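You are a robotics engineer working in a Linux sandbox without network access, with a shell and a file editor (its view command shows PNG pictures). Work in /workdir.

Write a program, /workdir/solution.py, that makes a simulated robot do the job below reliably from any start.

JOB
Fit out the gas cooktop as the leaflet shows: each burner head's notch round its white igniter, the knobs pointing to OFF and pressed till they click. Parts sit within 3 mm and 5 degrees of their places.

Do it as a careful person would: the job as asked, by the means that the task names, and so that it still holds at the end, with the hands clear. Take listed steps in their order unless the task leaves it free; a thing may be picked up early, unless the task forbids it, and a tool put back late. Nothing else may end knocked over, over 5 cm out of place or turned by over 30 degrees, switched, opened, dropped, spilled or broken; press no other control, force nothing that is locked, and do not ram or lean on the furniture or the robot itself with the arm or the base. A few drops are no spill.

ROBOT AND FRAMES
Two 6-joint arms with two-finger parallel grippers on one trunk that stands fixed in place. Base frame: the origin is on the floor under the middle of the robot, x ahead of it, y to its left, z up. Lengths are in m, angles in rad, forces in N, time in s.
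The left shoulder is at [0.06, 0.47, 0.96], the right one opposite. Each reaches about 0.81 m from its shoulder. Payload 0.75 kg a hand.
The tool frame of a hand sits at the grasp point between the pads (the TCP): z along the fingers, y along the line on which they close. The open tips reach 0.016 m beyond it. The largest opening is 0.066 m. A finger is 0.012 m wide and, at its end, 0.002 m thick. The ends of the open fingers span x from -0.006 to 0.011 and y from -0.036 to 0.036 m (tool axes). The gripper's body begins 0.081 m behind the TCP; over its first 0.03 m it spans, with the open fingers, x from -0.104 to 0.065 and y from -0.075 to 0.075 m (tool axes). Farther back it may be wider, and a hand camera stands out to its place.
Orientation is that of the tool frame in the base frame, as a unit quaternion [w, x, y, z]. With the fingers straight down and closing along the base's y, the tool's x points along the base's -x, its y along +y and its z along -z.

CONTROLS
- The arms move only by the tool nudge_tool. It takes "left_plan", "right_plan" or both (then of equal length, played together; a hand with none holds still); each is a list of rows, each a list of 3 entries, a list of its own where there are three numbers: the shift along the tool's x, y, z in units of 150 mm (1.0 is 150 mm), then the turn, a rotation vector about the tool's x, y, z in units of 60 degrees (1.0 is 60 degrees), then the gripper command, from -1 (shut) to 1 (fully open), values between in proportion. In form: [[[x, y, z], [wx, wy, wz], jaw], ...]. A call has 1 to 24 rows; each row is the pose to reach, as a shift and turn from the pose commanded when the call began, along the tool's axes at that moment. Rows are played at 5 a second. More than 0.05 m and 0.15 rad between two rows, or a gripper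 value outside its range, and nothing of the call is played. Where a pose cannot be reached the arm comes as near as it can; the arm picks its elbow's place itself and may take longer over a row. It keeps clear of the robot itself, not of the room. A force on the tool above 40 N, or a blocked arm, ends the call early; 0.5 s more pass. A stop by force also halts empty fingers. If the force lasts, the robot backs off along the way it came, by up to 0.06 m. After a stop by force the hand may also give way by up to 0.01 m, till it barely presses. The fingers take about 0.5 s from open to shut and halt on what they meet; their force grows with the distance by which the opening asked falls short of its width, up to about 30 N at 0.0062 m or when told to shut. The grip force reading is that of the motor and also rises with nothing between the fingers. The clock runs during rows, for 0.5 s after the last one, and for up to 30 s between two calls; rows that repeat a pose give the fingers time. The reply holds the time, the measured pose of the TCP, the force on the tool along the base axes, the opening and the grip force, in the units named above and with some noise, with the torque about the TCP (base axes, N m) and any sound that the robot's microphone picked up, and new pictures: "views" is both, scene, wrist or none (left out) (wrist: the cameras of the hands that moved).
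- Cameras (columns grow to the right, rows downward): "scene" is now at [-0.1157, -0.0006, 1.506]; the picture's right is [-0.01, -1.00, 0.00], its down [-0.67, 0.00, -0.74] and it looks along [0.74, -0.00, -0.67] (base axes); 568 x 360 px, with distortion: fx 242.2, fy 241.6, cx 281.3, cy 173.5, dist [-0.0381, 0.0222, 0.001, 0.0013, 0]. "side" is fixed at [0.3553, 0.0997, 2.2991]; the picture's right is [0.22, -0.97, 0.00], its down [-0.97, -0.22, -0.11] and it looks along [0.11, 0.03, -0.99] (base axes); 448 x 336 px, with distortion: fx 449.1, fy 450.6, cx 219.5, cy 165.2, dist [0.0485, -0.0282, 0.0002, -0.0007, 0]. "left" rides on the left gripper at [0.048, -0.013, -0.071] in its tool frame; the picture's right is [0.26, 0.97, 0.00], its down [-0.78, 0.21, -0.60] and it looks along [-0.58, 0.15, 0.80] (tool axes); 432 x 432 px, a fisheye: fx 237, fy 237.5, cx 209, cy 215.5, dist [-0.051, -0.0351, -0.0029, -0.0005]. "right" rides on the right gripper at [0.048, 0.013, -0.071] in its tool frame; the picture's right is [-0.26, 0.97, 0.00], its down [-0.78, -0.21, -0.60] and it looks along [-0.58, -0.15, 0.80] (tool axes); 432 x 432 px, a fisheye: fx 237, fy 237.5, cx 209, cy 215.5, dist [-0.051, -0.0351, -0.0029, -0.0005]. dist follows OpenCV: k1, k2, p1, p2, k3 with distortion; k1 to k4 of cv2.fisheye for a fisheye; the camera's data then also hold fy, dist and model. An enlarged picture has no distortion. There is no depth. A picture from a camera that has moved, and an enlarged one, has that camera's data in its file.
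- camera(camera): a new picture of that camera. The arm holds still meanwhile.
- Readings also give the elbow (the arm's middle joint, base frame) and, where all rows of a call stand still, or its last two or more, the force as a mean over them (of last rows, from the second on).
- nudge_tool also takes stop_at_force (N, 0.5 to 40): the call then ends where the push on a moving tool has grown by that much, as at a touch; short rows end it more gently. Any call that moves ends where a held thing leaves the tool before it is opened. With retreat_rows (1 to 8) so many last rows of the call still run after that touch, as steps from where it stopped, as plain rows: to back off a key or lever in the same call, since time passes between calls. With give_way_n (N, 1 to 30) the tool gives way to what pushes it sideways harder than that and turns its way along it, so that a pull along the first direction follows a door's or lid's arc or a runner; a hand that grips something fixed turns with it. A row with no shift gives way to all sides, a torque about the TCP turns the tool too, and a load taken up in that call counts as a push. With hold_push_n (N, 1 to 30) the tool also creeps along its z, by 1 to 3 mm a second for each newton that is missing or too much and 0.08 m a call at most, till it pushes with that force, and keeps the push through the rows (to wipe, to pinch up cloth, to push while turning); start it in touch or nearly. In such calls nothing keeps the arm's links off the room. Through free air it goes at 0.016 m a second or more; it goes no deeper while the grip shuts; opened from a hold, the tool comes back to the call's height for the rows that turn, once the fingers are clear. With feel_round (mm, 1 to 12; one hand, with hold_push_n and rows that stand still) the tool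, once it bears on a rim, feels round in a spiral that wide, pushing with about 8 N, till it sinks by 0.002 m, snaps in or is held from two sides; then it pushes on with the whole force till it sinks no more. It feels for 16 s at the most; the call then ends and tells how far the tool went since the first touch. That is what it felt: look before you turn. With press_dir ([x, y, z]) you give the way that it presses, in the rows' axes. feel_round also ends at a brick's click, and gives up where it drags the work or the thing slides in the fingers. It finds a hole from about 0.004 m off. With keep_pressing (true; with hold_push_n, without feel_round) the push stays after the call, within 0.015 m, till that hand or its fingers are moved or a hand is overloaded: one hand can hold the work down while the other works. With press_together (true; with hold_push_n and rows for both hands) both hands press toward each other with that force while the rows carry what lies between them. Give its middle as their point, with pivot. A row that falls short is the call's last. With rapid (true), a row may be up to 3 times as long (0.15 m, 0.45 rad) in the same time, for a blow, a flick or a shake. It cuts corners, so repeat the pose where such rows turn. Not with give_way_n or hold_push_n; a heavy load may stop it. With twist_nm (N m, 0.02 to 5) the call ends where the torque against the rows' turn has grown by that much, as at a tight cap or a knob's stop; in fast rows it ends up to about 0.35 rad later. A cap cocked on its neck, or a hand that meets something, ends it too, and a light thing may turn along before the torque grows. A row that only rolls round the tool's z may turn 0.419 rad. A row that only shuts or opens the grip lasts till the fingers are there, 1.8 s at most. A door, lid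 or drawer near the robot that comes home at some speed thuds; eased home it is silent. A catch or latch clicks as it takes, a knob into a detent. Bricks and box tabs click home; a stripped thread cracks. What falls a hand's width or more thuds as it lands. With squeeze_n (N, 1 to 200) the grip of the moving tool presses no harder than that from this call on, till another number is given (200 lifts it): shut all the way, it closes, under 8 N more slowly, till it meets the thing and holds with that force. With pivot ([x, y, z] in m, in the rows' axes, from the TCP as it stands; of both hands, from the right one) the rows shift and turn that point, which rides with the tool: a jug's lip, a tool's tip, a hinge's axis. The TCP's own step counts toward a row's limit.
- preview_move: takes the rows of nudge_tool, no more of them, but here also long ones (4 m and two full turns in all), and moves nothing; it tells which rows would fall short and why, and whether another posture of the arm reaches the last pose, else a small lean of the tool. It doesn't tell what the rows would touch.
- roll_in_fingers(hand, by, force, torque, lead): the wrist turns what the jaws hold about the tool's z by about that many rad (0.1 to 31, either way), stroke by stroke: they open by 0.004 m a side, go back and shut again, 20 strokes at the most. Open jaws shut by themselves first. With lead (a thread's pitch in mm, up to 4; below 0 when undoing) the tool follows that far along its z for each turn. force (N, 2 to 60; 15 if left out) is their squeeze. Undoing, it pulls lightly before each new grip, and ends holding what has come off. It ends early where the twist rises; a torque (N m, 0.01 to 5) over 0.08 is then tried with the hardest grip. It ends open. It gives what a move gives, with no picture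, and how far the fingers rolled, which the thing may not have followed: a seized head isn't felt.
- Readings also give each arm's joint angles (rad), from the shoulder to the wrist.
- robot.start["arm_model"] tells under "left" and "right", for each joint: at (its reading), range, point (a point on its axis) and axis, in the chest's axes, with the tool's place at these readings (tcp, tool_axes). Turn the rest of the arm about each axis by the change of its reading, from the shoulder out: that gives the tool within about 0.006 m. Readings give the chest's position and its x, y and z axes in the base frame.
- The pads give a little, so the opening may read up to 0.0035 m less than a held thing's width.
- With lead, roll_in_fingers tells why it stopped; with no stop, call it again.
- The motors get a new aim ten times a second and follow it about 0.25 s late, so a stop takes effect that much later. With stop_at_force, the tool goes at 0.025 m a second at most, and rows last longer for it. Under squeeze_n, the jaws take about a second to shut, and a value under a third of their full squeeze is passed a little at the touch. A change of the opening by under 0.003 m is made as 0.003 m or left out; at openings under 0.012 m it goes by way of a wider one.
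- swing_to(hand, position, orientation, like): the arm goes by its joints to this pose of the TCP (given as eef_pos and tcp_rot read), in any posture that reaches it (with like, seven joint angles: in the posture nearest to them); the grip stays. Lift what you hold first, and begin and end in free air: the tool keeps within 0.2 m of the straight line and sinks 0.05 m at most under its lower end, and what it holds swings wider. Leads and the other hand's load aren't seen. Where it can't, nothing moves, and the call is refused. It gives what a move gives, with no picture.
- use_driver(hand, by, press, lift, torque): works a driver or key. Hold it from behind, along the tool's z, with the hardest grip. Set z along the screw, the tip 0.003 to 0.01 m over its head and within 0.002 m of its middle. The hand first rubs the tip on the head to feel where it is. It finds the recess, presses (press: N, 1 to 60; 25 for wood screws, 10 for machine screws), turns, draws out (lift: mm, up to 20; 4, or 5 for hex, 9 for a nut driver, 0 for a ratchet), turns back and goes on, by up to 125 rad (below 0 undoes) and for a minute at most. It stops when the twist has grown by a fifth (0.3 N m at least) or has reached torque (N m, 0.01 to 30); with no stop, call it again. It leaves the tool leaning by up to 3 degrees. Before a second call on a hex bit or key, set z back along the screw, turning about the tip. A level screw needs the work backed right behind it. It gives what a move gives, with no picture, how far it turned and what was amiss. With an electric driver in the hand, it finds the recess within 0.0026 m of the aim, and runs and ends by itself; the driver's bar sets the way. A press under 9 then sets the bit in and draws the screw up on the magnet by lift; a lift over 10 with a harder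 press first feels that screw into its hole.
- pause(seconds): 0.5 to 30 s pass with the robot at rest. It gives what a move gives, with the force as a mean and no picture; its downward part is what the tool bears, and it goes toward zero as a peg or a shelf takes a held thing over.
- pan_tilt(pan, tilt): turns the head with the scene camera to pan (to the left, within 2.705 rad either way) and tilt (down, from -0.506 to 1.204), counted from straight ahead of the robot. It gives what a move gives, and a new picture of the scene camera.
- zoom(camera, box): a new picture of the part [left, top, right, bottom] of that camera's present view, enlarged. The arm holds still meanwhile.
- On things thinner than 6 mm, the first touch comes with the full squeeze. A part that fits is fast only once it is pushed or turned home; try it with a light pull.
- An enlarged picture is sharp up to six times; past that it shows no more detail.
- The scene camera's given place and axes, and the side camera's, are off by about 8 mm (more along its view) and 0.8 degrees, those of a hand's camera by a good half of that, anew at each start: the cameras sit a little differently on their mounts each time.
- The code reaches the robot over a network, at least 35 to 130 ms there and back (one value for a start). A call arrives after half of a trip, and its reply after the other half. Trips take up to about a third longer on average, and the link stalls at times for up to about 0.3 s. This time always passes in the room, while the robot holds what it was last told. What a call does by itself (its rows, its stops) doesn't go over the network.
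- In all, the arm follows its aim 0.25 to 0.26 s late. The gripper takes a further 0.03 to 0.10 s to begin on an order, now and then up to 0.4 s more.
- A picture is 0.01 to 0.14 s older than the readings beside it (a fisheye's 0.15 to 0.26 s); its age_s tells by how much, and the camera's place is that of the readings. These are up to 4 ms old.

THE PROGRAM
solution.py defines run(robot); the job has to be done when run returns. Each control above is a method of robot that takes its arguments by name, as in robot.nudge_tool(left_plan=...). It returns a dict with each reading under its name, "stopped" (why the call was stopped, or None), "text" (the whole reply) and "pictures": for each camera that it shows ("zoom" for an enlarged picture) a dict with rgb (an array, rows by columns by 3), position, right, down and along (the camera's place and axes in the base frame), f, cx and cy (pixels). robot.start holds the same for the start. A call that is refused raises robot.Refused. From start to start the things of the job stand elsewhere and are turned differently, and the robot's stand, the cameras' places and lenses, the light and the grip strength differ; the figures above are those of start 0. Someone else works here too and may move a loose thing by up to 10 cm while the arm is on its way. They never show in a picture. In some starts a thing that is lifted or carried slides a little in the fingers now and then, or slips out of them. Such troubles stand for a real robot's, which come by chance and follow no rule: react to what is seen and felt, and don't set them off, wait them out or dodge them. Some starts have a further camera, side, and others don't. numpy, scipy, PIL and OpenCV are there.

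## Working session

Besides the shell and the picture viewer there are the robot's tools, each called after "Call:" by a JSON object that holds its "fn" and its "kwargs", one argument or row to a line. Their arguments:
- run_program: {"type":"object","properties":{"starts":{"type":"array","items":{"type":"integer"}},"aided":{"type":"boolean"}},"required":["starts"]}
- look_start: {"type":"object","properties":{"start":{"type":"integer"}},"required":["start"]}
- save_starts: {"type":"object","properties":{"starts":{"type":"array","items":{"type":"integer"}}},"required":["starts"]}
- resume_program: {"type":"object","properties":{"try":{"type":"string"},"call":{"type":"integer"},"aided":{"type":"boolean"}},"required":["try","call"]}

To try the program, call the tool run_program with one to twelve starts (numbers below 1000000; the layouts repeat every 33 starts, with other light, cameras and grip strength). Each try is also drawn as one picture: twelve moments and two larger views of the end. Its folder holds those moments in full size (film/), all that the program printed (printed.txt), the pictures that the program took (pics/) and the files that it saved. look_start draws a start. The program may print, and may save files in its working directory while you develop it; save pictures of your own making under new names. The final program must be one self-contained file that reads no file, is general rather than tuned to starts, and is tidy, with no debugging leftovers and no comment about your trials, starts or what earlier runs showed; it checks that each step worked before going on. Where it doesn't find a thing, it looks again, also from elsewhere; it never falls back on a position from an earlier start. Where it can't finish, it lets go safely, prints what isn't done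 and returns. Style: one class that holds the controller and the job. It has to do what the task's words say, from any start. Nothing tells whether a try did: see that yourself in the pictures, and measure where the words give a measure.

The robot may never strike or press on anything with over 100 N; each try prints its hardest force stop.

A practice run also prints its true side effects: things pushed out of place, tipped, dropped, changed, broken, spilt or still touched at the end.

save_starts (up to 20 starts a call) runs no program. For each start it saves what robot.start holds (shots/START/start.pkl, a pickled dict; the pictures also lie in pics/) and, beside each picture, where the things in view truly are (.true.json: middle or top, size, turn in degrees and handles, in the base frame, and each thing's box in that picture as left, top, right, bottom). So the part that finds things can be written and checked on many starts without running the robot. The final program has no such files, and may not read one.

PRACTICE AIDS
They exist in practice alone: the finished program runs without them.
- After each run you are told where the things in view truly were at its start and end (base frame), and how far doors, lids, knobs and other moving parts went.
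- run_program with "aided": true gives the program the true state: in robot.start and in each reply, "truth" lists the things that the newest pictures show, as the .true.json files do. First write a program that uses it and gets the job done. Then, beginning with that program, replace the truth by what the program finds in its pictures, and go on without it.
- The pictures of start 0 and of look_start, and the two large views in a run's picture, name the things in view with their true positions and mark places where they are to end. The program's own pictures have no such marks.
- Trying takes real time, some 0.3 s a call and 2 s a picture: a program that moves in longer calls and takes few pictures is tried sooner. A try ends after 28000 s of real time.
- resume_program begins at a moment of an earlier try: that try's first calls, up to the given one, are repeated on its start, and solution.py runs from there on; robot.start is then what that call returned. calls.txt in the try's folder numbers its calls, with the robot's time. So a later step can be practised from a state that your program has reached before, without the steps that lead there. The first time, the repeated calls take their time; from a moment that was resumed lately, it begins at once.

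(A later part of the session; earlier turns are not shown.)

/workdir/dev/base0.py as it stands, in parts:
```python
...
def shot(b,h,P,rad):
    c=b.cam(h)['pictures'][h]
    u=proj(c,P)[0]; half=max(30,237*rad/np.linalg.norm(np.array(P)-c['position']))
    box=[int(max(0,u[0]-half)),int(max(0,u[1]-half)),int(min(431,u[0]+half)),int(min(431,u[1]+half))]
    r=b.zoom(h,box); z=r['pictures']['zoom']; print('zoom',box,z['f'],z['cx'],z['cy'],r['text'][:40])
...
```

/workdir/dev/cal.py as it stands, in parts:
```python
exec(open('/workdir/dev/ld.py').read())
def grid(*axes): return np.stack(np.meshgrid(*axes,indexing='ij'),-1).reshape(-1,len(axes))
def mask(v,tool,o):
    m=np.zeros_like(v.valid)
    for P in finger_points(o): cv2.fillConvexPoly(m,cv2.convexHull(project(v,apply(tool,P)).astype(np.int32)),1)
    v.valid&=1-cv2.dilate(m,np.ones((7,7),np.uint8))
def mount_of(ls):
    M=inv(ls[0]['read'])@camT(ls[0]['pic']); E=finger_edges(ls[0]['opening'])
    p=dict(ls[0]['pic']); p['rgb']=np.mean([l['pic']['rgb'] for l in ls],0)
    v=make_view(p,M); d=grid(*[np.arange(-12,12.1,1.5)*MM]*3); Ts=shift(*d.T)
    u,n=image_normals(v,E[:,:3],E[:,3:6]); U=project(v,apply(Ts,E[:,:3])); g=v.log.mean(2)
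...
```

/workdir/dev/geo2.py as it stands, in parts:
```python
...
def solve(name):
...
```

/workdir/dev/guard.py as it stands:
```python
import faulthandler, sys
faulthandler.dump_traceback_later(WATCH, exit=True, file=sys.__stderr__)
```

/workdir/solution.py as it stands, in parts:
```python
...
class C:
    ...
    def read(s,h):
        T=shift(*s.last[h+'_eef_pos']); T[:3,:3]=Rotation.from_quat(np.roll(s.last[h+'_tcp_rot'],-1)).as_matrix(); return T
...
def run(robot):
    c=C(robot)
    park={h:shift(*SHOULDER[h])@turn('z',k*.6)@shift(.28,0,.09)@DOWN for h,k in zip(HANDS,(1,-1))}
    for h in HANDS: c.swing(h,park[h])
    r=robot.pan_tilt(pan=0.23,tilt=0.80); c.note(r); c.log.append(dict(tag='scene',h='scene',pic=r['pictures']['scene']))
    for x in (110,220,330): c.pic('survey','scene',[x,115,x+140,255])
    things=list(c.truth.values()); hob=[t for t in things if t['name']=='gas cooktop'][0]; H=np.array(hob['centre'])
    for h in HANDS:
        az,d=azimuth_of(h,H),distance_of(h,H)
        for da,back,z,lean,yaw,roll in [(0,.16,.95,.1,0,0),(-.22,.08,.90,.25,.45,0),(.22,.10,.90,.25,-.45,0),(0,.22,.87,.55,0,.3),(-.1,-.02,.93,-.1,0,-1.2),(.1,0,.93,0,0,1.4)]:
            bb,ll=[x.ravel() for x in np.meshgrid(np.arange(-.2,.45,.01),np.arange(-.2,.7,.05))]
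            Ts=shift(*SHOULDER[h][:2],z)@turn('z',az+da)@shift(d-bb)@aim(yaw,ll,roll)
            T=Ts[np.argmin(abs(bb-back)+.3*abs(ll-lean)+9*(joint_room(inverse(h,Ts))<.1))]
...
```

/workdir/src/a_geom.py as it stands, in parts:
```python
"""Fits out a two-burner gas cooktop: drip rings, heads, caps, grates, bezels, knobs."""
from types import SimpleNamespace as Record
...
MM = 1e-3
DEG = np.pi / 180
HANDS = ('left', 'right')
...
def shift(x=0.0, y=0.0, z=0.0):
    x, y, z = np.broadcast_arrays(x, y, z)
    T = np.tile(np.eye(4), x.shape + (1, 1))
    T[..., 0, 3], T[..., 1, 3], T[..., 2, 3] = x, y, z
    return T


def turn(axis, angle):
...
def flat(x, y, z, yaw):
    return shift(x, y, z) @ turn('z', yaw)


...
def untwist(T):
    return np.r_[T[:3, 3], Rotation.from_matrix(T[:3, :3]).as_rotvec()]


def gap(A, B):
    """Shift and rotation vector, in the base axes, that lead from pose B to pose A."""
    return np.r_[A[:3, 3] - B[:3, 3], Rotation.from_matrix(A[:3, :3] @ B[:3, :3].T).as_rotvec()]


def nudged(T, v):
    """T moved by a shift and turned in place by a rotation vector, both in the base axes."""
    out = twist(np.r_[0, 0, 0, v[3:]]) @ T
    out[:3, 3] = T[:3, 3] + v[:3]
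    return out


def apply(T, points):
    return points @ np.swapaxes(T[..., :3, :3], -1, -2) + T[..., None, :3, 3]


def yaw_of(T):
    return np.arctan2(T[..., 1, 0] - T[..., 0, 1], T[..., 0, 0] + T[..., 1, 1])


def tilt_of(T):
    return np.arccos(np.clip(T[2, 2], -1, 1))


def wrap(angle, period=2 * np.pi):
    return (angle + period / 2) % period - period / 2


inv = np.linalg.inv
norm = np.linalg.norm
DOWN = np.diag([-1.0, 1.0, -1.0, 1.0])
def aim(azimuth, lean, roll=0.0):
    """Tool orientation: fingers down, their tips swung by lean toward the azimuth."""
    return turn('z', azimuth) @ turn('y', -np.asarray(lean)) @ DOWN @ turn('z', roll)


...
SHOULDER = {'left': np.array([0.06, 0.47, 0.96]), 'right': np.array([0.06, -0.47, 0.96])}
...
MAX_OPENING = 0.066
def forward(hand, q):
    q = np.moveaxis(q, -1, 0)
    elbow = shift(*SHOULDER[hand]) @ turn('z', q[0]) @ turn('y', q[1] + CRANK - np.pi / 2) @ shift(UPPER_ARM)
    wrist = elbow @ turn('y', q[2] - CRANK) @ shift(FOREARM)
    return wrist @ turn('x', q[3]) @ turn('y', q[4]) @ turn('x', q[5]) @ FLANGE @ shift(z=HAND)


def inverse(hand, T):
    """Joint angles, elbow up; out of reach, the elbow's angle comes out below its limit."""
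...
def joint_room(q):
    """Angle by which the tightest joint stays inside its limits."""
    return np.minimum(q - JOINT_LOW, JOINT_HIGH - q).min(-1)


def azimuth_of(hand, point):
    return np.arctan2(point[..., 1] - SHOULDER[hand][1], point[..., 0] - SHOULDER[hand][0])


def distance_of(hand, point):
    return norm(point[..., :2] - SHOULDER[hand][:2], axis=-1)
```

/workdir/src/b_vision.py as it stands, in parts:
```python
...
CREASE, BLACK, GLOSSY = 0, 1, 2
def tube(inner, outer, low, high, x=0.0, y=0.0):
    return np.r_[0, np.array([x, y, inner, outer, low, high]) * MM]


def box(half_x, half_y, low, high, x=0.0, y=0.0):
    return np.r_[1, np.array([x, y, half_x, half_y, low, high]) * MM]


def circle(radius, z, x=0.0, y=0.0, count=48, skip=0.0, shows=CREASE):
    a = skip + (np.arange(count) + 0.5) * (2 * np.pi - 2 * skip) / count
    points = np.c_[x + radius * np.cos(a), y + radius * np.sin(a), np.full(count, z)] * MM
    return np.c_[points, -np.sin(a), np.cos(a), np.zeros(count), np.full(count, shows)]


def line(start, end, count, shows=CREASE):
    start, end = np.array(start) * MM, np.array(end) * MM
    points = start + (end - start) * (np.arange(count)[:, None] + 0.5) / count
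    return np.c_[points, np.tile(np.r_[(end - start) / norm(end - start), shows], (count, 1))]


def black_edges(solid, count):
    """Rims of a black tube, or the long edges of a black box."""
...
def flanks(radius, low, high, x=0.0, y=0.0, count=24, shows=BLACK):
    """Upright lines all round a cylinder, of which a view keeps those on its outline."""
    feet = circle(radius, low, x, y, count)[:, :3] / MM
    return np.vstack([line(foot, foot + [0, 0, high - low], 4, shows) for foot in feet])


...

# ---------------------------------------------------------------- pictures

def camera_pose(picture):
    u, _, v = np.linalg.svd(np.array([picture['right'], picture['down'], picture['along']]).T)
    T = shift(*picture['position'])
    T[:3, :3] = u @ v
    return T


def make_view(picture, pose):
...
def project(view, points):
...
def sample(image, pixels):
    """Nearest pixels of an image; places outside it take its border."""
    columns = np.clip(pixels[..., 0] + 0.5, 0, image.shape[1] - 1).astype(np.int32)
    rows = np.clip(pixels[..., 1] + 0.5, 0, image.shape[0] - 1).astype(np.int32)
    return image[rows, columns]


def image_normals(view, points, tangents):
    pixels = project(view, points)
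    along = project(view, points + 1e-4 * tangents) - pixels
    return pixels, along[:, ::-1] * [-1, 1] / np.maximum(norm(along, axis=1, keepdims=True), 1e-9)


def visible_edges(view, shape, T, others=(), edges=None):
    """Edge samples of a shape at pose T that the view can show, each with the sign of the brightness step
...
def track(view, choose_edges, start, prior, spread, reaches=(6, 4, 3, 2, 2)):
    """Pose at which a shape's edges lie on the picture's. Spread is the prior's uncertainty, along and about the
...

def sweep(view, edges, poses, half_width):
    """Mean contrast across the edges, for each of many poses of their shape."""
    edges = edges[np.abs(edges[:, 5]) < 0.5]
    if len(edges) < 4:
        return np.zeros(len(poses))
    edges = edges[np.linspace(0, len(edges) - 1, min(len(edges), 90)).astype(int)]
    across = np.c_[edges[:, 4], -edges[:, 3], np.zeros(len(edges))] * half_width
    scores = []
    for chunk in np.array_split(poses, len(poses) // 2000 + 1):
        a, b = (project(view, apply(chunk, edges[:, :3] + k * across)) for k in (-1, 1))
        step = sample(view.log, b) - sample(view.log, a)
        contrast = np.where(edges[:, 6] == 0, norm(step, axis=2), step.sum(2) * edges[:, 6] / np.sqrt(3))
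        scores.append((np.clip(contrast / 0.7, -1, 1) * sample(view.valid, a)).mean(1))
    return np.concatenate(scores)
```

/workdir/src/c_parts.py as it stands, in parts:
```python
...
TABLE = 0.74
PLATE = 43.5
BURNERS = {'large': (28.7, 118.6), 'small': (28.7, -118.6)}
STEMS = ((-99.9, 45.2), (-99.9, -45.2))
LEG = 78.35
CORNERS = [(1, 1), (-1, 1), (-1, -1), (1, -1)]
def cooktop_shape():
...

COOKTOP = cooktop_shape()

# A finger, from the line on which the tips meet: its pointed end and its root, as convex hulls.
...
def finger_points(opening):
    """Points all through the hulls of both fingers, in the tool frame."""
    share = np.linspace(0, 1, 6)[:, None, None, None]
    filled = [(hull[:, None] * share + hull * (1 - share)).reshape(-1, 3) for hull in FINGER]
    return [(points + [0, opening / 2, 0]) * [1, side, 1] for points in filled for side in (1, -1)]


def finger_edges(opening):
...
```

```bash
cd /workdir; python3 - <<'E'
s=open('src/c_parts.py').read()
s=s.replace('''COOKTOP = cooktop_shape()
''','''def part_shape(name, solids, edges, face, holds, **more):
    """Face: points on its top. Mark: the edges that tell its turn. Period: the turn after which it is the same,
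    0 if round. Pegs: the points that have to meet their holes. Depth: how far they sink in."""
    shape = Record(name=name, solids=solids, outlined=solids, face=face[:, :3], mark=None, period=0.0, brass=False,
                   pegs=np.zeros((1, 3)), radius=max(np.hypot(s[1], s[2]) + s[4] for s in solids),
                   height=max(s[6] for s in solids), holds=np.array([h[0] for h in holds]),
                   effort=np.array([h[1] for h in holds]))
    vars(shape).update(more)
    shape.plain = np.vstack(edges)
    shape.edges = shape.plain if shape.mark is None else np.vstack([shape.plain, shape.mark])
    return shape


def pinch(point, orientation):
    """Tool pose that has the point between the pads, 5 mm from the tips."""
    return shift(*np.array(point) * MM) @ orientation @ shift(-0.003, 0, -0.011)


def disc_holds(lowest, avoid=()):
    """Holds across the diameter, with the tips no lower than that, each with a cost."""
    holds = []
    for azimuth in np.arange(0, 360, 15):
        if any(abs(wrap(azimuth + 90 - angle, 180)) < 25 for angle in avoid):
            continue
        for lean in np.array([-18, -9, 0, 9, 17, 24, 30, 35, 40]) * DEG:
            z = lowest + 5 * (np.cos(lean) + abs(np.sin(lean)))
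            holds.append((pinch((0, 0, z), aim(azimuth * DEG, lean)), 6 * lean ** 2 + 3 * max(0, -lean)))
    return holds


def ring_shape():
    solids = [tube(34.8, 57, 0, 3.3), tube(56.2, 59, 3.3, 12), tube(60.9, 64, 12, 14)]
    edges = [circle(64, 14, count=64, shows=GLOSSY), circle(57, 0, count=64, shows=GLOSSY), circle(60.9, 14),
             circle(34.8, 3.3, shows=GLOSSY), circle(34.8, 0, shows=GLOSSY), circle(55.2, 3.3)]
    holds = [(turn('z', azimuth * DEG) @ pinch((-60.3, 0, 10), aim(0, 27 * DEG, roll * DEG)), 0.0)
             for azimuth in np.arange(0, 360, 15) for roll in (-90, 90)]
    return part_shape('drip ring', solids, edges, circle(46, 3.3, count=12), holds, width=0.003, opening=0.022,
                      squeeze=30, depth=0.003, clear=0.028)


def head_shape(size, radius):
    solids = [tube(14.1, radius, 17.4, 24), tube(0, radius, 9.6, 17.4), tube(0, 11, 0, 9.6)]
    edges = [circle(radius, 24), circle(14.1, 24), circle(14.1, 17.4), circle(7.55, 17.4, count=32),
             circle(radius, 9.6, shows=GLOSSY)]
    notch = [(radius - 0.3, 4, 24), (radius - 7.9, 4, 24), (radius - 7.9, -4, 24), (radius - 0.3, -4, 24)]
    return part_shape(size + ' burner head', solids, edges, circle(19, 24, count=12), disc_holds(12.5, [0]),
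                      mark=np.vstack([line(a, b, 6) for a, b in zip(notch, notch[1:])]), period=2 * np.pi, brass=True,
                      width=2 * radius * MM, opening=MAX_OPENING, squeeze=20, depth=0.0096, clear=0.013)


def cap_shape(size, radius):
    rims = [(radius, 7), (radius, 9.2), (radius - 3, 11.5), (radius - 11, 13.5)]
    solids = [tube(0, r, low, high) for (_, low), (r, high) in zip(rims, rims[1:])] + [tube(0, 13.5, 0, 7)]
    edges = [circle(r, z, count=64, shows=GLOSSY) for r, z in rims]
    return part_shape(size + ' burner cap', solids, edges, circle(radius - 6, 12, count=12), disc_holds(4.5),
                      width=2 * radius * MM, opening=MAX_OPENING, squeeze=14, depth=0.0066, clear=0.007)


def grate_shape():
    frame = [box(82.2, 3.85, 37.4, 45.5, 0, side * LEG) for side in (1, -1)]
    frame += [box(3.85, 82.2, 37.4, 45.5, side * LEG, 0) for side in (1, -1)]
    prongs = [box(29.5, 3.07, 42.1, 51, side * 52.1, 0) for side in (1, -1)]
    prongs += [box(3.07, 29.5, 42.1, 51, 0, side * 52.1) for side in (1, -1)]
    legs = [tube(0, 4.17, 0, 37.4, a * LEG, b * LEG) for a, b in CORNERS]
    edges = [black_edges(bar, 14) for bar in frame] + [black_edges(bar, 8) for bar in prongs]
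    edges += [black_edges(leg, 8) for leg in legs] + [flanks(4.17, 0, 37.4, a * LEG, b * LEG) for a, b in CORNERS]
    face = np.array([(a * x, b * y, 44) for a, b in CORNERS for x, y in ((LEG, 40), (40, LEG), (50, 0), (0, 50))])
    holds = [(turn('z', quarter * np.pi / 2) @ pinch((-out, 0, 46), aim(0, lean * DEG)), 6 * (lean * DEG) ** 2 + cost)
             for quarter in range(4) for out, cost in ((31, 0), (45, 1)) for lean in (0, 9, 17, 24, 30, 35, 40)]
    return part_shape('grate', frame + prongs + legs, edges, face * MM, holds, period=np.pi / 2, radius=0.116,
                      pegs=np.array([(a * LEG, b * LEG, 0) for a, b in CORNERS]) * MM, width=0.006, opening=0.026,
                      squeeze=200, depth=0.0035, clear=0.004)


def bezel_shape():
    edges = [circle(23.2, 7.8), circle(11.25, 8), circle(11.25, 0, count=16, shows=GLOSSY)]
    return part_shape('bezel', [tube(11.25, 23.2, 0, 8)], edges, circle(17, 8, count=12), disc_holds(1.2),
                      width=0.046, opening=0.062, squeeze=14, depth=0.005, clear=0.030)


def knob_shape():
    edges = [circle(16.9, 22.8, shows=GLOSSY), circle(18, 0, shows=GLOSSY)]
    stripe = [(15, 1.75, 24.5), (1.7, 1.75, 24.5), (1.7, -1.75, 24.5), (15, -1.75, 24.5)]
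    mark = np.vstack([line(a, b, count) for a, b, count in zip(stripe, stripe[1:], (10, 2, 10))])
    return part_shape('knob', [tube(0, 16.9, 0, 22.8), tube(0, 18, 0, 1)], edges, circle(10, 24, count=12),
                      disc_holds(9, [0]), mark=mark, period=2 * np.pi, width=0.035, opening=0.052, squeeze=200,
                      depth=0.02, clear=0.022, height=0.025)


COOKTOP, RING, GRATE, BEZEL, KNOB = cooktop_shape(), ring_shape(), grate_shape(), bezel_shape(), knob_shape()
HEADS = {'large': head_shape('large', 29), 'small': head_shape('small', 24)}
CAPS = {'large': cap_shape('large', 30), 'small': cap_shape('small', 25)}
LEAFLET = [box(120, 270, -PLATE, 225, 275, 0)]

# The leaflet's steps: the part, and its place as x, y, z and turn on the cooktop.
STEPS = ([(RING, (*BURNERS[size], 0, 0)) for size in BURNERS]
         + [(HEADS[size], (*BURNERS[size], 5.4, 180)) for size in BURNERS]
         + [(CAPS[size], (*BURNERS[size], 22.8, 0)) for size in BURNERS]
         + [(GRATE, (*BURNERS[size], 0, 0)) for size in BURNERS]
         + [(BEZEL, (*stem, 0, 0)) for stem in STEMS] + [(KNOB, (*stem, 8, 0)) for stem in STEMS])
''')
s+='''

def hand_points(opening):
    """Points on the outside of the fingers, and on the gripper's body with its camera."""
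    fingers = [(x, side * (opening / 2 / MM + y), z) for side in (1, -1)
               for z, xs, ys in ((16, (-2, 3, 8), (0, 1.6)), (6, (-5, 10), (0, 6)), (-10, (-11, 13), (2, 13)),
                                 (-30, (-18, 18), (4, 30)), (-60, (-28, 22), (4, 45))) for x in xs for y in ys]
    body = [(x, y, z) for x in (-104, -60, -20, 20) for y in (-75, -40, 0, 40, 75) for z in (-81, -111)
            if x > -100 or abs(y) < 50]
    body += [(x, y, z) for x, z in ((40, -64), (66, -78)) for y in (-30, -10, 10, 30)]
    return np.array(fingers) * MM, np.array(body) * MM
'''
open('src/c_parts.py','w').write(s)
s=open('src/a_geom.py').read()
s=s.replace('''inv = np.linalg.inv''','''def grid(*axes):
    return np.stack(np.meshgrid(*axes, indexing='ij'), -1).reshape(-1, len(axes))


def span(half, step):
    return np.arange(-half, half + step / 2, step)


inv = np.linalg.inv''')
open('src/a_geom.py','w').write(s)
E
cat > src/d_move.py <<'E'


class Setback(Exception):
    """A step went otherwise than planned; the job looks again and plans anew."""


class CooktopFitter:
    """Drives both arms by what the cameras show, and works through the leaflet's steps."""

    def __init__(self, robot):
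        self.robot = robot
        self.reading = robot.start
        self.command = {hand: self.read_pose(hand) for hand in HANDS}
        self.jaw = dict.fromkeys(HANDS, MAX_OPENING)
        self.parked = dict.fromkeys(HANDS, False)
        self.sag = {hand: np.array([0, 0, -0.004, 0, 0, 0]) for hand in HANDS}
        self.offsets = {hand: np.zeros(6) for hand in HANDS}
        self.mount = {}
        self.scene = None
        self.hob = None
        self.table = None
        self.parts = []
        self.held = None

    # ------------------------------------------------------------ readings and motion

    def call(self, control, **arguments):
        reply = getattr(self.robot, control)(**arguments)
        if 'left_eef_pos' in reply:
            self.reading = reply
        return reply

    def read_pose(self, hand):
        T = shift(*self.reading[hand + '_eef_pos'])
        T[:3, :3] = Rotation.from_quat(np.roll(self.reading[hand + '_tcp_rot'], -1)).as_matrix()
        return T

    def opening(self, hand):
        return self.reading[hand + '_opening']

    @staticmethod
    def rejoint(hand, T, offsets):
        """The pose that the tool takes when these angles are added to its joints."""
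        q = inverse(hand, T)
        return forward(hand, q + offsets) @ inv(forward(hand, q)) @ T

    def tool(self, hand):
        """Where the tool truly is."""
        return self.rejoint(hand, self.read_pose(hand), self.offsets[hand])

    def order_for(self, hand, T):
        """The pose to command so that the tool truly comes to rest at T."""
        return nudged(self.rejoint(hand, T, -self.offsets[hand]), -self.sag[hand])

    def play(self, hand, poses, opening=None, **options):
        """Commands the poses one after the other, with rows between them where they lie far apart."""
        if opening is not None:
            self.jaw[hand] = opening
        self.parked[hand] = False
        rows = []
        for before, pose in zip([self.command[hand]] + list(poses), poses):
            step = gap(pose, before)
            count = int(max(norm(step[:3]) / 0.045, norm(step[3:]) / 0.135)) + 1
            rows += [nudged(before, step * (i + 1) / count) for i in range(count)]
        jaw = float(np.clip(2 * self.jaw[hand] / MAX_OPENING - 1, -1, 1))
        for first in range(0, len(rows), 24):
            steps = [untwist(inv(self.command[hand]) @ row) for row in rows[first:first + 24]]
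            plan = [[(s[:3] / 0.15).tolist(), (s[3:] / (60 * DEG)).tolist(), jaw] for s in steps]
            reply = self.call('nudge_tool', **{hand + '_plan': plan}, **options)
            self.command[hand] = rows[first + len(steps) - 1]
            if reply['stopped'] or 'reach' in reply['text'] or 'commanded pose is now' in reply['text']:
                self.command[hand] = self.read_pose(hand)
                raise Setback(reply['stopped'] or 'a pose was out of reach')
        return reply

    def set_jaw(self, hand, opening, **options):
        self.play(hand, [self.command[hand]] * 2, opening, **options)

    def rise(self, hand, height, opening=None):
        """Straight up by so much, and back toward the shoulder as far as the reach demands."""
        here = self.command[hand]
        back = np.arange(0, 0.08, 0.004)
        azimuth = azimuth_of(hand, here[:3, 3])
        poses = shift(-back * np.cos(azimuth), -back * np.sin(azimuth), height) @ here
        self.play(hand, [poses[np.argmax(inverse(hand, poses)[:, 2] > 0.29)]], opening)

    def travel(self, hand, T, opening=None):
        """Takes the empty hand to T by its joints, high enough to pass over everything."""
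        goal = self.order_for(hand, T)
        ends = inverse(hand, np.array([self.command[hand], goal]))
        heights, points = self.height_map(margin=0.012), np.vstack(hand_points(MAX_OPENING))
        count = int(np.abs(ends[1] - ends[0]).max() / 0.12) + 2
        line_of = np.linspace(0, 1, count + 1)[:, None]
        for lift in np.arange(0, 0.4, 0.025):
            raised = ends - [0, lift, 0, 0, 0, 0]
            path = forward(hand, raised[0] + (raised[1] - raised[0]) * line_of)
            if self.clearance(heights, path, points).min() > 0.04:
                break
        self.play(hand, ([path[0]] if lift else []) + list(path) + [goal], opening)

    def park(self, hand):
        if not self.parked[hand]:
            self.travel(hand, self.parking_pose(hand))
            self.parked[hand] = True

    @staticmethod
    def parking_pose(hand):
        return shift(*SHOULDER[hand]) @ turn('z', 0.5 if hand == 'left' else 0.08) @ shift(0.27, 0, 0.09) @ DOWN

    def swing_home(self, hand):
        """Parks the arm from free air by an absolute move, after which its commanded pose is known for certain."""
        T, mirror = self.parking_pose(hand), -1 if hand == 'left' else 1
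        q = inverse(hand, T)
        reply = self.call('swing_to', hand=hand, position=T[:3, 3].tolist(),
                          orientation=np.roll(Rotation.from_matrix(T[:3, :3]).as_quat(), 1).tolist(),
                          like=[mirror * q[0], q[1], 0.0, q[2], mirror * q[3], q[4], mirror * q[5]])
        self.command[hand] = self.read_pose(hand) if reply['stopped'] else T
        self.parked[hand] = not reply['stopped']

    def miss(self, hand, T, points):
        """How far these points of the tool frame are from where they would be at pose T."""
        return apply(self.tool(hand), points) - apply(T, points)

    def settle(self, hand, T, points, tolerance, tries=6):
        """Comes down onto T. The joints stick, so each gets a run-up from the same side every time,
        which makes the error repeat; it is taken off the next approach."""
        for attempt in range(tries):
            goal = self.order_for(hand, T)
            q, above = inverse(hand, np.array([goal, shift(z=0.012) @ goal]))
            side = np.where(np.abs(above - q) > 0.2 * DEG, np.sign(above - q), [1, -1, -1, 1, 1, 1])
            run_up = side * np.array([0.9, 1.5, 1.3, 1.3, 1.3, 1.3]) * DEG
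            run_up[2] = max(run_up[2], 0.25 - above[2])
            self.play(hand, list(forward(hand, above + run_up * np.array([[1], [1], [0.5], [0]])))
                      + [shift(z=0.006) @ goal, goal])
            error = self.miss(hand, T, points)
            sideways = norm(error[:, :2], axis=1).max()
            if sideways < tolerance * (1 + 0.12 * attempt) and np.abs(error[:, 2]).max() < 0.003:
                return True
            self.sag[hand] += gap(self.tool(hand), T) * (1.0 if sideways > 2 * tolerance else 0.65)
        return False

    def lower(self, hand, depth, **options):
        count = int(abs(depth) / 0.005) + 1
        return self.play(hand, [shift(z=-depth * (i + 1) / count) @ self.command[hand] for i in range(count)],
                         **options)
E
cat > src/e_see.py <<'E'

    # ------------------------------------------------------------ the model of the table

    def front_frame(self):
        """The cooktop's pose, with x away from the robot whichever way round it stands."""
        return self.hob @ turn('z', 0.0 if self.hob[0, 0] > 0 else np.pi)

    def pose_of(self, part):
        return self.hob @ part.pose if part.fitted else part.pose

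    def obstacles(self, without=None):
        return [(COOKTOP.solids, self.hob), (LEAFLET, self.front_frame())] + [
            (part.shape.solids, self.pose_of(part)) for part in self.parts
            if part is not without and part.pose is not None and not (self.held and part is self.held.part)]

    def height_map(self, margin, without=None):
        """Top of whatever stands within the margin of each 2 mm cell; x from 0 to 1.1 m, y from -0.7 to 1.1 m."""
        heights = np.full((900, 550), self.hob[2, 3] - PLATE * MM, np.float32)
        heights[:, :90] = 0.84
        outlines = []
        for solids, T in self.obstacles(without):
            for is_box, x, y, a, b, _, high in solids:
                outline = np.array([(a * i, b * j, 0) for i, j in CORNERS]) if is_box else circle(b / MM, 0)[:, :3]
                loops = [outline] + ([outline * a / b] if a and not is_box else [])
                outlines.append((T[2, 3] + high, [apply(T, loop + [x, y, 0])[:, :2] for loop in loops]))
        for top, loops in sorted(outlines, key=lambda item: item[0]):
            cv2.fillPoly(heights, [((loop + [0, 0.7]) * 8000).astype(np.int32) for loop in loops], float(top), shift=4)
        size = 2 * int(margin / 0.002) + 1
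        return cv2.dilate(heights, cv2.getStructuringElement(cv2.MORPH_ELLIPSE, (size, size)))

    @staticmethod
    def clearance(heights, poses, points):
        """Least height of the points over the map, for each pose."""
        P = apply(poses, points)
        return (P[..., 2] - sample(heights, (P[..., :2] + [0, 0.7]) * 500)).min(-1)

    # ------------------------------------------------------------ the head camera

    def scene_view(self):
        """The whole table as one sharp picture, put together from four enlarged ones."""
        if self.scene is None:
            self.scene = self.call('pan_tilt', pan=0.23, tilt=0.8)['pictures']['scene']
        whole = make_view(self.scene, camera_pose(self.scene))
        corners = project(whole, grid([0.2, 0.92], [-0.52, 0.9], [TABLE]))
        low, high = np.maximum(corners.min(0), 0), np.minimum(corners.max(0), np.array(whole.valid.shape[::-1]) - 1)
        scale = 700 / self.scene['f']
        centre, size = (whole.centre - low) * scale, ((high - low) * scale).astype(int)
        mosaic = np.zeros((size[1], size[0], 3), np.uint8)
        for corner in grid([0, 0.48], [0, 0.48]):
            box_pixels = np.r_[low + corner * (high - low), low + (corner + 0.52) * (high - low)]
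            tile = self.call('zoom', camera='scene', box=box_pixels.round().astype(int).tolist())['pictures']['zoom']
            ratio = 700 / tile['f']
            warp = np.c_[np.eye(2) * ratio, centre - ratio * np.array([tile['cx'], tile['cy']])]
            cv2.warpAffine(np.asarray(tile['rgb'], np.uint8), warp, tuple(size.tolist()), mosaic, cv2.INTER_LINEAR,
                           cv2.BORDER_TRANSPARENT)
        view = make_view(dict(rgb=mosaic, f=700, cx=centre[0], cy=centre[1]), camera_pose(tile))
        view.blue = view.log[..., 2] - (view.log[..., 0] + view.log[..., 1]) / 2
        around = sample(view.blue, project(view, grid(np.linspace(0.36, 0.8, 40), np.linspace(-0.35, 0.7, 80), [TABLE])))
        view.blue -= np.percentile(around, 35)
        return view

    def hob_edges(self, view, T):
        """What shows of the cooktop at pose T, with the parts on it and in the hand in the way."""
        others = [(part.shape.solids, T @ part.pose) for part in self.parts if part.fitted]
        return visible_edges(view, COOKTOP, T, others + getattr(view, 'in_hand', []))

    def find_hob(self, view):
        """Looks for the cooktop anywhere in the head camera's view."""
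        level = TABLE + PLATE * MM
        places = grid(np.arange(0.38, 0.8, 0.008), np.arange(-0.15, 0.45, 0.008), np.arange(0, 180, 3) * DEG)
        rim = np.array([(x * a, y * b, 0) for x, y in ((120, 215), (120, 100), (120, 0), (0, 215)) for a, b in CORNERS])
        inner, outer = rim * MM, (rim + 45 * np.sign(rim) * (np.abs(rim) > 110)) * MM
        steel = np.clip(view.blue / 0.25, 0, 1)
        scores = np.concatenate([
            sample(steel, project(view, apply(T, inner))).mean(1) - sample(steel, project(view, apply(T, outer))).mean(1)
            for T in (flat(c[:, 0], c[:, 1], level, c[:, 2]) for c in np.array_split(places, 40))])
        x, y, yaw = places[np.argmax(scores)]
        near = grid(span(0.036, 0.003), span(0.027, 0.003), span(6, 1) * DEG)
        fits = []
        for side in (0, np.pi):
            poses = flat(x + near[:, 0], y + near[:, 1], level, yaw + side + near[:, 2])
            scores = sweep(view, self.hob_edges(view, poses[len(poses) // 2]), poses, 0.002)
            fits += [track(view, lambda T: self.hob_edges(view, T), poses[i], poses[i], [0.02] * 3 + [0.03] * 3,
                           (4, 4, 3, 2, 2, 2)) for i in np.argsort(-scores)[:2]]
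        best = max(fits, key=lambda fit: fit.count)
        if best.support < 0.4:
            raise Setback('the cooktop is not to be seen')
        return best.pose

    def best_turn(self, view, shape, T):
        """T turned so that the shape's mark lies on the picture's."""
        if shape.mark is None:
            return T
        poses = T @ turn('z', np.arange(0, 360, 3) * DEG)
        mark = np.c_[shape.mark[:, :6], np.zeros(len(shape.mark))]
        return poses[np.argmax(sweep(view, mark, poses, 0.0015, 2.0))]

    def candidates(self, view, shape, level, others):
        """Places at that level where the head camera's view shows something like the shape, with their fits."""
        step = 0.003 if shape is GRATE else 0.002
        yaws = np.arange(0, 90, 3) * DEG if shape is GRATE else [0.0]
        stuff = view.blue < -0.12 if shape.brass else view.blue > 0.14
        peaks = []
        for x, y in grid(np.arange(0.26, 0.9, 0.12), np.arange(-0.44, 0.9, 0.12)):
            places = grid(x + span(0.06, step), y + span(0.06, step), yaws)
            local = apply(inv(self.hob), np.c_[places[:, :2], np.zeros(len(places))])
            on_hob = (np.abs(local[:, 0]) < 0.135) & (np.abs(local[:, 1]) < 0.23)
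            places = places[on_hob == (level > self.hob[2, 3] - 0.01)]
            poses = flat(places[:, 0], places[:, 1], level, places[:, 2])
            poses = poses[sample(stuff, project(view, apply(poses, shape.face))).mean(1) > 0.65]
            if len(poses):
                edges = visible_edges(view, shape, flat(x, y, level, 0), edges=shape.plain)
                scores = sweep(view, edges, poses, 0.002)
                for _ in range(3):
                    peaks.append((scores.max(), poses[np.argmax(scores)]))
                    scores[norm(poses[:, :2, 3] - peaks[-1][1][:2, 3], axis=1) < 0.02] = -1
        fits = []
        for score, T in sorted(peaks, key=lambda peak: -peak[0]):
            if score < 0.2 or len(fits) == 7:
                break
            if any(norm(T[:2, 3] - fit.pose[:2, 3]) < 0.015 for fit in fits):
                continue
            if len(visible_edges(view, shape, T, others)) < 0.5 * len(visible_edges(view, shape, T)):
                continue
            for reaches in ((3, 2), (2, 2)):
                T = self.best_turn(view, shape, T)
                fit = track(view, lambda T: visible_edges(view, shape, T, others), T, T,
                            [0.005, 0.005, 0.0005, 0.002, 0.002, 0.1], reaches)
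                T = fit.pose
            fit.shape, fit.score = shape, fit.support + 0.5 * sweep(view, visible_edges(view, shape, T), T[None], 0.002)[0]
            fits.append(fit)
        return fits

    def survey(self):
        """Finds the cooktop and all loose parts with the head camera, the arms out of the way."""
        view = self.scene_view()
        seen = self.find_hob(view)
        level = TABLE + PLATE * MM if self.hob is None else self.hob[2, 3]
        upright = flat(*seen[:2, 3], level, yaw_of(seen))
        if self.hob is not None:
            upright = self.scene_fix @ seen
            upright = flat(*upright[:2, 3], level, yaw_of(upright))
        self.hob, self.scene_fix = upright, upright @ inv(seen)
        view.pose = self.scene_fix @ view.pose
        loose = [part for part in self.parts if not part.fitted]
        for part in loose:
            part.pose = None
        others, shapes = self.obstacles(), {part.shape.name: part.shape for part in loose}.values()
        fits = [fit for shape in shapes for fit in self.candidates(view, shape, level - PLATE * MM, others)]
        self.found = fits
        for fit in sorted(fits, key=lambda fit: -fit.score):
            taken = any(part.pose is not None and norm(part.pose[:2, 3] - fit.pose[:2, 3])
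                        < 0.9 * max(min(part.shape.radius, 0.03), min(fit.shape.radius, 0.03)) + 0.01 for part in loose)
            free = [part for part in loose if part.shape is fit.shape and part.pose is None]
            if free and not taken and fit.score > 0.7:
                free[0].pose = fit.pose

    # ------------------------------------------------------------ the hand cameras

    def hand_view(self, hand, picture=None, reading=None):
        """The hand camera's view, with the fingers blanked out."""
        picture = picture or self.call('camera', camera=hand)['pictures'][hand]
        tool = self.rejoint(hand, self.read_pose(hand) if reading is None else reading, self.offsets[hand])
        view = make_view(picture, tool @ self.mount[hand])
        view.tool, view.in_hand = tool, []
        fingers = np.zeros_like(view.valid)
        for points in finger_points(self.opening(hand)):
            cv2.fillConvexPoly(fingers, cv2.convexHull(project(view, apply(tool, points)).astype(np.int32)), 1)
        view.valid &= 1 - cv2.dilate(fingers, np.ones((7, 7), np.uint8))
        return view

    def find_mount(self, hand, shots):
        """Place of the camera on the gripper, from the outline of the open fingers."""
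        picture, reading = shots[0]
        view = make_view(dict(picture, rgb=np.mean([shot[0]['rgb'] for shot in shots], 0)),
                         inv(reading) @ camera_pose(picture))
        edges, poses = finger_edges(self.opening(hand)), shift(*grid(*[span(0.0165, 0.0015)] * 3).T)
        normals = image_normals(view, edges[:, :3], edges[:, 3:6])[1] * 3 * edges[:, 6:]
        pixels, grey = project(view, apply(poses, edges[:, :3])), view.log.mean(2)
        contrast = np.clip(sample(grey, pixels + normals) - sample(grey, pixels - normals), -0.7, 0.7).mean(1)
        fit = track(view, lambda T: edges, poses[np.argmax(contrast)], np.eye(4), [0.01] * 6)
        self.mount[hand] = inv(fit.pose) @ view.pose if fit.support > 0.6 else view.pose

    def spot_hob(self, view):
        """The cooktop in the view of a hand camera whose direction is not yet known well."""
        angles = grid(span(8.4, 0.6), span(8.4, 0.6), span(9, 1.5)) * DEG
        turns = np.tile(np.eye(4), (len(angles), 1, 1))
        turns[:, :3, :3] = Rotation.from_rotvec(angles).as_matrix()
        poses = view.pose @ turns @ inv(view.pose) @ self.hob
        scores = sweep(view, self.hob_edges(view, self.hob), poses, 0.002)
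        return max((track(view, lambda T: self.hob_edges(view, T), poses[i], poses[i], [0.02] * 3 + [0.1] * 3,
                          (8, 6, 6, 4, 3, 2, 2)) for i in np.argsort(-scores)[:3]), key=lambda fit: fit.count)

    def calibrate(self):
        """The joint readings are off by fixed angles. Finds them from views of the cooktop in several postures."""
        sightings = []
        for hand in HANDS:
            azimuth, distance = azimuth_of(hand, self.hob[:3, 3]), distance_of(hand, self.hob[:3, 3])
            shots = []
            for aside, back, z, lean, yaw, roll in ((-0.1, 0.0, 0.93, -0.1, 0, -1.1), (-0.2, 0.08, 0.91, 0.25, 0.45, 0),
                                                    (0, 0.2, 0.89, 0.5, 0, 0.2), (0.2, 0.1, 0.91, 0.25, -0.45, 0),
                                                    (0.08, 0.02, 0.93, 0, 0, 1.1)):
                backs, leans = grid(np.arange(-0.1, 0.45, 0.01), np.arange(-0.2, 0.7, 0.05)).T
                poses = flat(*SHOULDER[hand][:2], z, azimuth + aside) @ shift(distance - backs) @ aim(yaw, leans, roll)
                cost = np.abs(backs - back) + 0.3 * np.abs(leans - lean) + (joint_room(inverse(hand, poses)) < 0.1)
                self.travel(hand, poses[np.argmin(cost)])
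                shots.append((self.call('camera', camera=hand)['pictures'][hand], self.read_pose(hand)))
            self.park(hand)
            self.find_mount(hand, shots)
            for picture, reading in shots:
                view = self.hand_view(hand, picture, reading)
                fit = self.spot_hob(view)
                if fit.support > 0.7 and fit.count > 50:
                    spread = inv(fit.weight) + np.diag(np.square([0.0007] * 3 + [0.002] * 3))
                    sightings.append((HANDS.index(hand), reading, inv(reading) @ fit.pose, np.linalg.cholesky(spread)))

        def residuals(x):
            hob, offsets = self.hob @ flat(*x[:4]), x[4:].reshape(2, 6)
            misses = [np.linalg.solve(spread, untwist(inv(self.rejoint(HANDS[i], reading, offsets[i]) @ seen) @ hob))
                      for i, reading, seen, spread in sightings]
            return np.r_[np.ravel(misses), x / ([0.02, 0.02, 0.01, 0.05] + [0.02, 0.01, 0.01, 0.08, 0.02, 0.08] * 2)]

        if min(sum(s[0] == i for s in sightings) for i in (0, 1)) < 2:
            raise Setback('a hand camera does not show the cooktop')
        x = least_squares(residuals, np.zeros(16), loss='soft_l1', x_scale=0.01).x
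        self.offsets = dict(zip(HANDS, x[4:].reshape(2, 6)))
        change = self.hob @ flat(*x[:4]) @ inv(self.hob)
        self.hob, self.scene_fix = change @ self.hob, change @ self.scene_fix
        for part in self.parts:
            if part.pose is not None:
                part.pose = change @ part.pose

    def locate_hob(self, view):
        """The cooktop's pose as this view shows it."""
        spread = [0.004, 0.004, 0.002, 0.004, 0.004, 0.015]
        fit = track(view, lambda T: self.hob_edges(view, T), self.hob, self.hob, spread)
        if fit.support < 0.75:
            near = grid(span(0.021, 0.0015), span(0.021, 0.0015), span(4.5, 0.75) * DEG)
            poses = self.hob @ flat(near[:, 0], near[:, 1], 0, near[:, 2])
            T = poses[np.argmax(sweep(view, self.hob_edges(view, self.hob), poses, 0.0015))]
            fit = max(fit, track(view, lambda T: self.hob_edges(view, T), T, T, spread), key=lambda f: f.support)
        if fit.support < 0.55:
            raise Setback('the cooktop is not where it was')
        self.hob = flat(*fit.pose[:2, 3], self.hob[2, 3], yaw_of(fit.pose))
        return fit

    def locate_part(self, view, part, expected, wide, tilt=0.004):
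        """Fit of a part that rests within so far of the expected pose."""
        shape = part.shape
        others = [(solids, T) for solids, T in self.obstacles(part)
                  if solids is not LEAFLET and norm(T[:2, 3] - expected[:2, 3]) < 0.3]
        near = grid(span(wide, 0.0015), span(wide, 0.0015), span(6, 1.5) * DEG if shape is GRATE else [0.0])
        poses = expected @ flat(near[:, 0], near[:, 1], 0, near[:, 2])
        T = poses[np.argmax(sweep(view, visible_edges(view, shape, expected, others, shape.plain), poses, 0.002))]
        spread = [0.01, 0.01, 0.002, tilt, tilt, 0.1]
        if shape.mark is not None:
            T = track(view, lambda T: visible_edges(view, shape, T, others, shape.plain), T, T, spread, (5, 3)).pose
            T = self.best_turn(view, shape, T)
        prior = expected @ flat(0, 0, 0, yaw_of(inv(expected) @ T))
        return track(view, lambda T: visible_edges(view, shape, T, others), T, prior, spread, (5, 4, 3, 2, 2))

    def locate_held(self, view):
        """Fit of the part in the fingers; it may have swung about the line on which they close."""
        shape, grip = self.held.part.shape, self.held.grip
        expected = view.tool @ grip
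        pivots = grid(span(24, 3) * DEG, span(0.006, 0.002), span(0.004, 0.002))
        pad = view.tool @ shift(0.003, 0, 0.011)
        poses = pad @ shift(pivots[:, 1], 0, pivots[:, 2]) @ turn('y', pivots[:, 0]) @ inv(pad) @ expected
        scores = sweep(view, visible_edges(view, shape, expected), poses, 0.0015) - 0.1 * np.abs(pivots[:, 0])
        spread = [0.002, 0.002, 0.0015, 0.03, 0.03, 0.03]
        fits = [track(view, lambda T: visible_edges(view, shape, T), T, T, spread, (8, 6, 4, 3, 2, 2))
                for T in (expected, poses[np.argmax(scores)])]
        fit = fits[1] if fits[1].support > fits[0].support + 0.05 else fits[0]
        if fit.support > 0.45:
            self.held.grip = inv(view.tool) @ fit.pose
        view.in_hand = [(shape.solids, view.tool @ self.held.grip)]
        return fit
E
sed -i 's/def sweep(view, edges, poses, half_width):/def sweep(view, edges, poses, half_width, enough=0.7):/; s/np.clip(contrast \/ 0.7, -1, 1)/np.clip(contrast \/ enough, -1, 1)/' src/b_vision.py
sed -i 's/        self.scene = None/        self.scene = self.scene_fix = None/; s/        self.parts = \[\]/        self.parts = [Record(shape=shape, pose=None, fitted=False) for shape, _ in STEPS]/' src/d_move.py
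cat > dev/t_harness.py <<'E'


import pickle, time, os, sys, traceback
np.set_printoptions(precision=1, suppress=True, linewidth=200)
LOG=open('log.txt','w',buffering=1)
def log(*a): print(*a,file=LOG)
SHAPES={s.name:s for s,_ in STEPS}
def fmt(v): return '[%s | %s]'%(' '.join('%.1f'%x for x in v[:3]*1e3),' '.join('%.1f'%x for x in v[3:]/DEG))
class Dev(CooktopFitter):
    n=0; npic=0; truth=None
    def call(s,control,**kw):
        r=CooktopFitter.call(s,control,**kw); s.n+=1
        if r.get('truth'): s.truth=r['truth']
        if r.get('stopped'): log(s.n,'STOP',r['stopped'])
        extra=[l for l in r.get('text','').split('\n') if l and not l.startswith(('left_','right_','clock','chest','head pan','truth'))]
        if extra and control not in('camera','zoom','pan_tilt'): log(s.n,'TEXT',' / '.join(extra)[:300])
        return r
    def state(s):
        d=dict(vars(s)); d.pop('robot'); d.pop('found',None); d['reading']={k:v for k,v in s.reading.items() if k!='pictures'}
        d['parts']=[dict(vars(p),shape=p.shape.name) for p in s.parts]; d['held']=s.held and dict(vars(s.held),part=[i for i,p in enumerate(s.parts) if p is s.held.part][0])
        return d
    def restore(s,d):
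        vars(s).update(d); s.parts=[Record(**dict(p,shape=SHAPES[p['shape']])) for p in d['parts']]
        s.held=d['held'] and Record(**dict(d['held'],part=s.parts[d['held']['part']]))
    def mark(s,name=''):
        pickle.dump(s.state(),open(f'state_{s.n}.pkl','wb')); log('=== MARK',s.n,name,'t',s.reading['clock'],'cpu',round(time.process_time()))
    def resume(s):
        if s.robot.start['clock']<1: return False
        import glob
        for f in sorted(glob.glob('/workdir/runs/*/state_*.pkl'),reverse=True):
            d=pickle.load(open(f,'rb')); r=d['reading']
            if r['left_eef_pos']==s.robot.start.get('left_eef_pos') and r['right_eef_pos']==s.robot.start.get('right_eef_pos') and abs(r['clock']-s.robot.start['clock'])<30:
                s.restore(d); log('resumed',f); return True
        raise RuntimeError('no state')
    def hand_view(s,hand,picture=None,reading=None):
        if picture is None:
            picture=s.call('camera',camera=hand)['pictures'][hand]
            pickle.dump((hand,picture,s.state()),open(f'view_{s.n}.pkl','wb'))
        v=CooktopFitter.hand_view(s,hand,picture,reading); v.rgb=picture['rgb']; v.n=s.n; v.im=np.array(v.rgb,np.uint8).copy(); return v
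    def draw(s,v,shape,T,col,E=None):
        E=visible_edges(v,shape,T) if E is None else E
        for u in project(v,apply(T,E[:,:3])): cv2.circle(v.im,(int(u[0]*16),int(u[1]*16)),9,col,-1,cv2.LINE_AA,4)
        cv2.imwrite(f'fit_{v.n:04d}.png',v.im[...,::-1])
    def locate_hob(s,v):
        H=s.hob; f=CooktopFitter.locate_hob(s,v); log(s.n,' hob',fmt(untwist(inv(H)@f.pose)),'sup %.2f %d'%(f.support,f.count)); s.draw(v,COOKTOP,f.pose,(0,255,0),s.hob_edges(v,f.pose)); return f
    def locate_part(s,v,part,expected,*a,**k):
        f=CooktopFitter.locate_part(s,v,part,expected,*a,**k); log(s.n,' part',part.shape.name,fmt(gap(f.pose,expected)),'sup %.2f %d'%(f.support,f.count)); s.draw(v,part.shape,f.pose,(255,0,255)); return f
    def locate_held(s,v):
        g=s.held.grip; f=CooktopFitter.locate_held(s,v); log(s.n,' held',fmt(gap(inv(v.tool)@f.pose,g)),'sup %.2f %d'%(f.support,f.count),'tilt %.1f'%(tilt_of(f.pose)/DEG),'op',s.opening(s.held.hand)); s.draw(v,s.held.part.shape,f.pose,(255,0,255)); return f
    def miss(s,hand,T,points):
        e=CooktopFitter.miss(s,hand,T,points); log(s.n,'   miss',e[np.argmax(norm(e,axis=1))]*1e3,'F',s.reading[hand+'_wrist_force']); return e
    def scene_view(s):
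        v=CooktopFitter.scene_view(s); pickle.dump((v,s.state()),open(f'scene_{s.n}.pkl','wb')); return v
E
cat > dev/build.py <<'E'
import glob,sys
src=''.join(open(f).read() for f in sorted(glob.glob('/workdir/src/*.py')))
if len(sys.argv)>1:
    src+='\nWATCH=%s\n'%(sys.argv[2] if len(sys.argv)>2 else 900)+open('/workdir/dev/guard.py').read()+open('/workdir/dev/t_harness.py').read()+open(f'/workdir/dev/t_{sys.argv[1]}.py').read()
compile(src,'s','exec'); open('/workdir/solution.py','w').write(src); print(src.count('\n'),'lines')
E
cat > dev/t_start.py <<'E'
def report(s,truth):
    hob=[t for t in truth if t['name']=='gas cooktop'][0]; D=flat(*hob['centre'][:2],s.hob[2,3],(hob['yaw']+90)*DEG)@inv(s.hob); log('hob',fmt(untwist(inv(D))))
    for p in s.parts:
        if p.pose is None: log(p.shape.name,'MISSING'); print(p.shape.name,'MISSING'); continue
        T=D@p.pose; t=min([t for t in truth if p.shape.name in t['name']],key=lambda t:norm(T[:2,3]-t['centre'][:2])); e=(T[:2,3]-t['centre'][:2])*1e3
        dy=wrap(yaw_of(T)-(t['yaw']+{'head':-90,'knob':90}.get(p.shape.name[-4:],0))*DEG,p.shape.period)/DEG if p.shape.period else 0
        log(p.shape.name,e,round(dy,1))
        if norm(e)>5 or abs(dy)>8: print(p.shape.name,e,round(dy,1))
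def run(robot):
    s=Dev(robot); truth=robot.start['truth']
    for h in HANDS: s.swing_home(h)
    s.survey(); s.mark('surveyed'); report(s,s.truth if len(s.truth)>12 else truth)
    s.calibrate(); s.mark('calibrated'); log({h:s.offsets[h]/DEG for h in HANDS},s.hob[:3,3]*1e3)
E
python3 dev/build.py start 500; grep -n "while" solution.py
```

```text
986 lines
```

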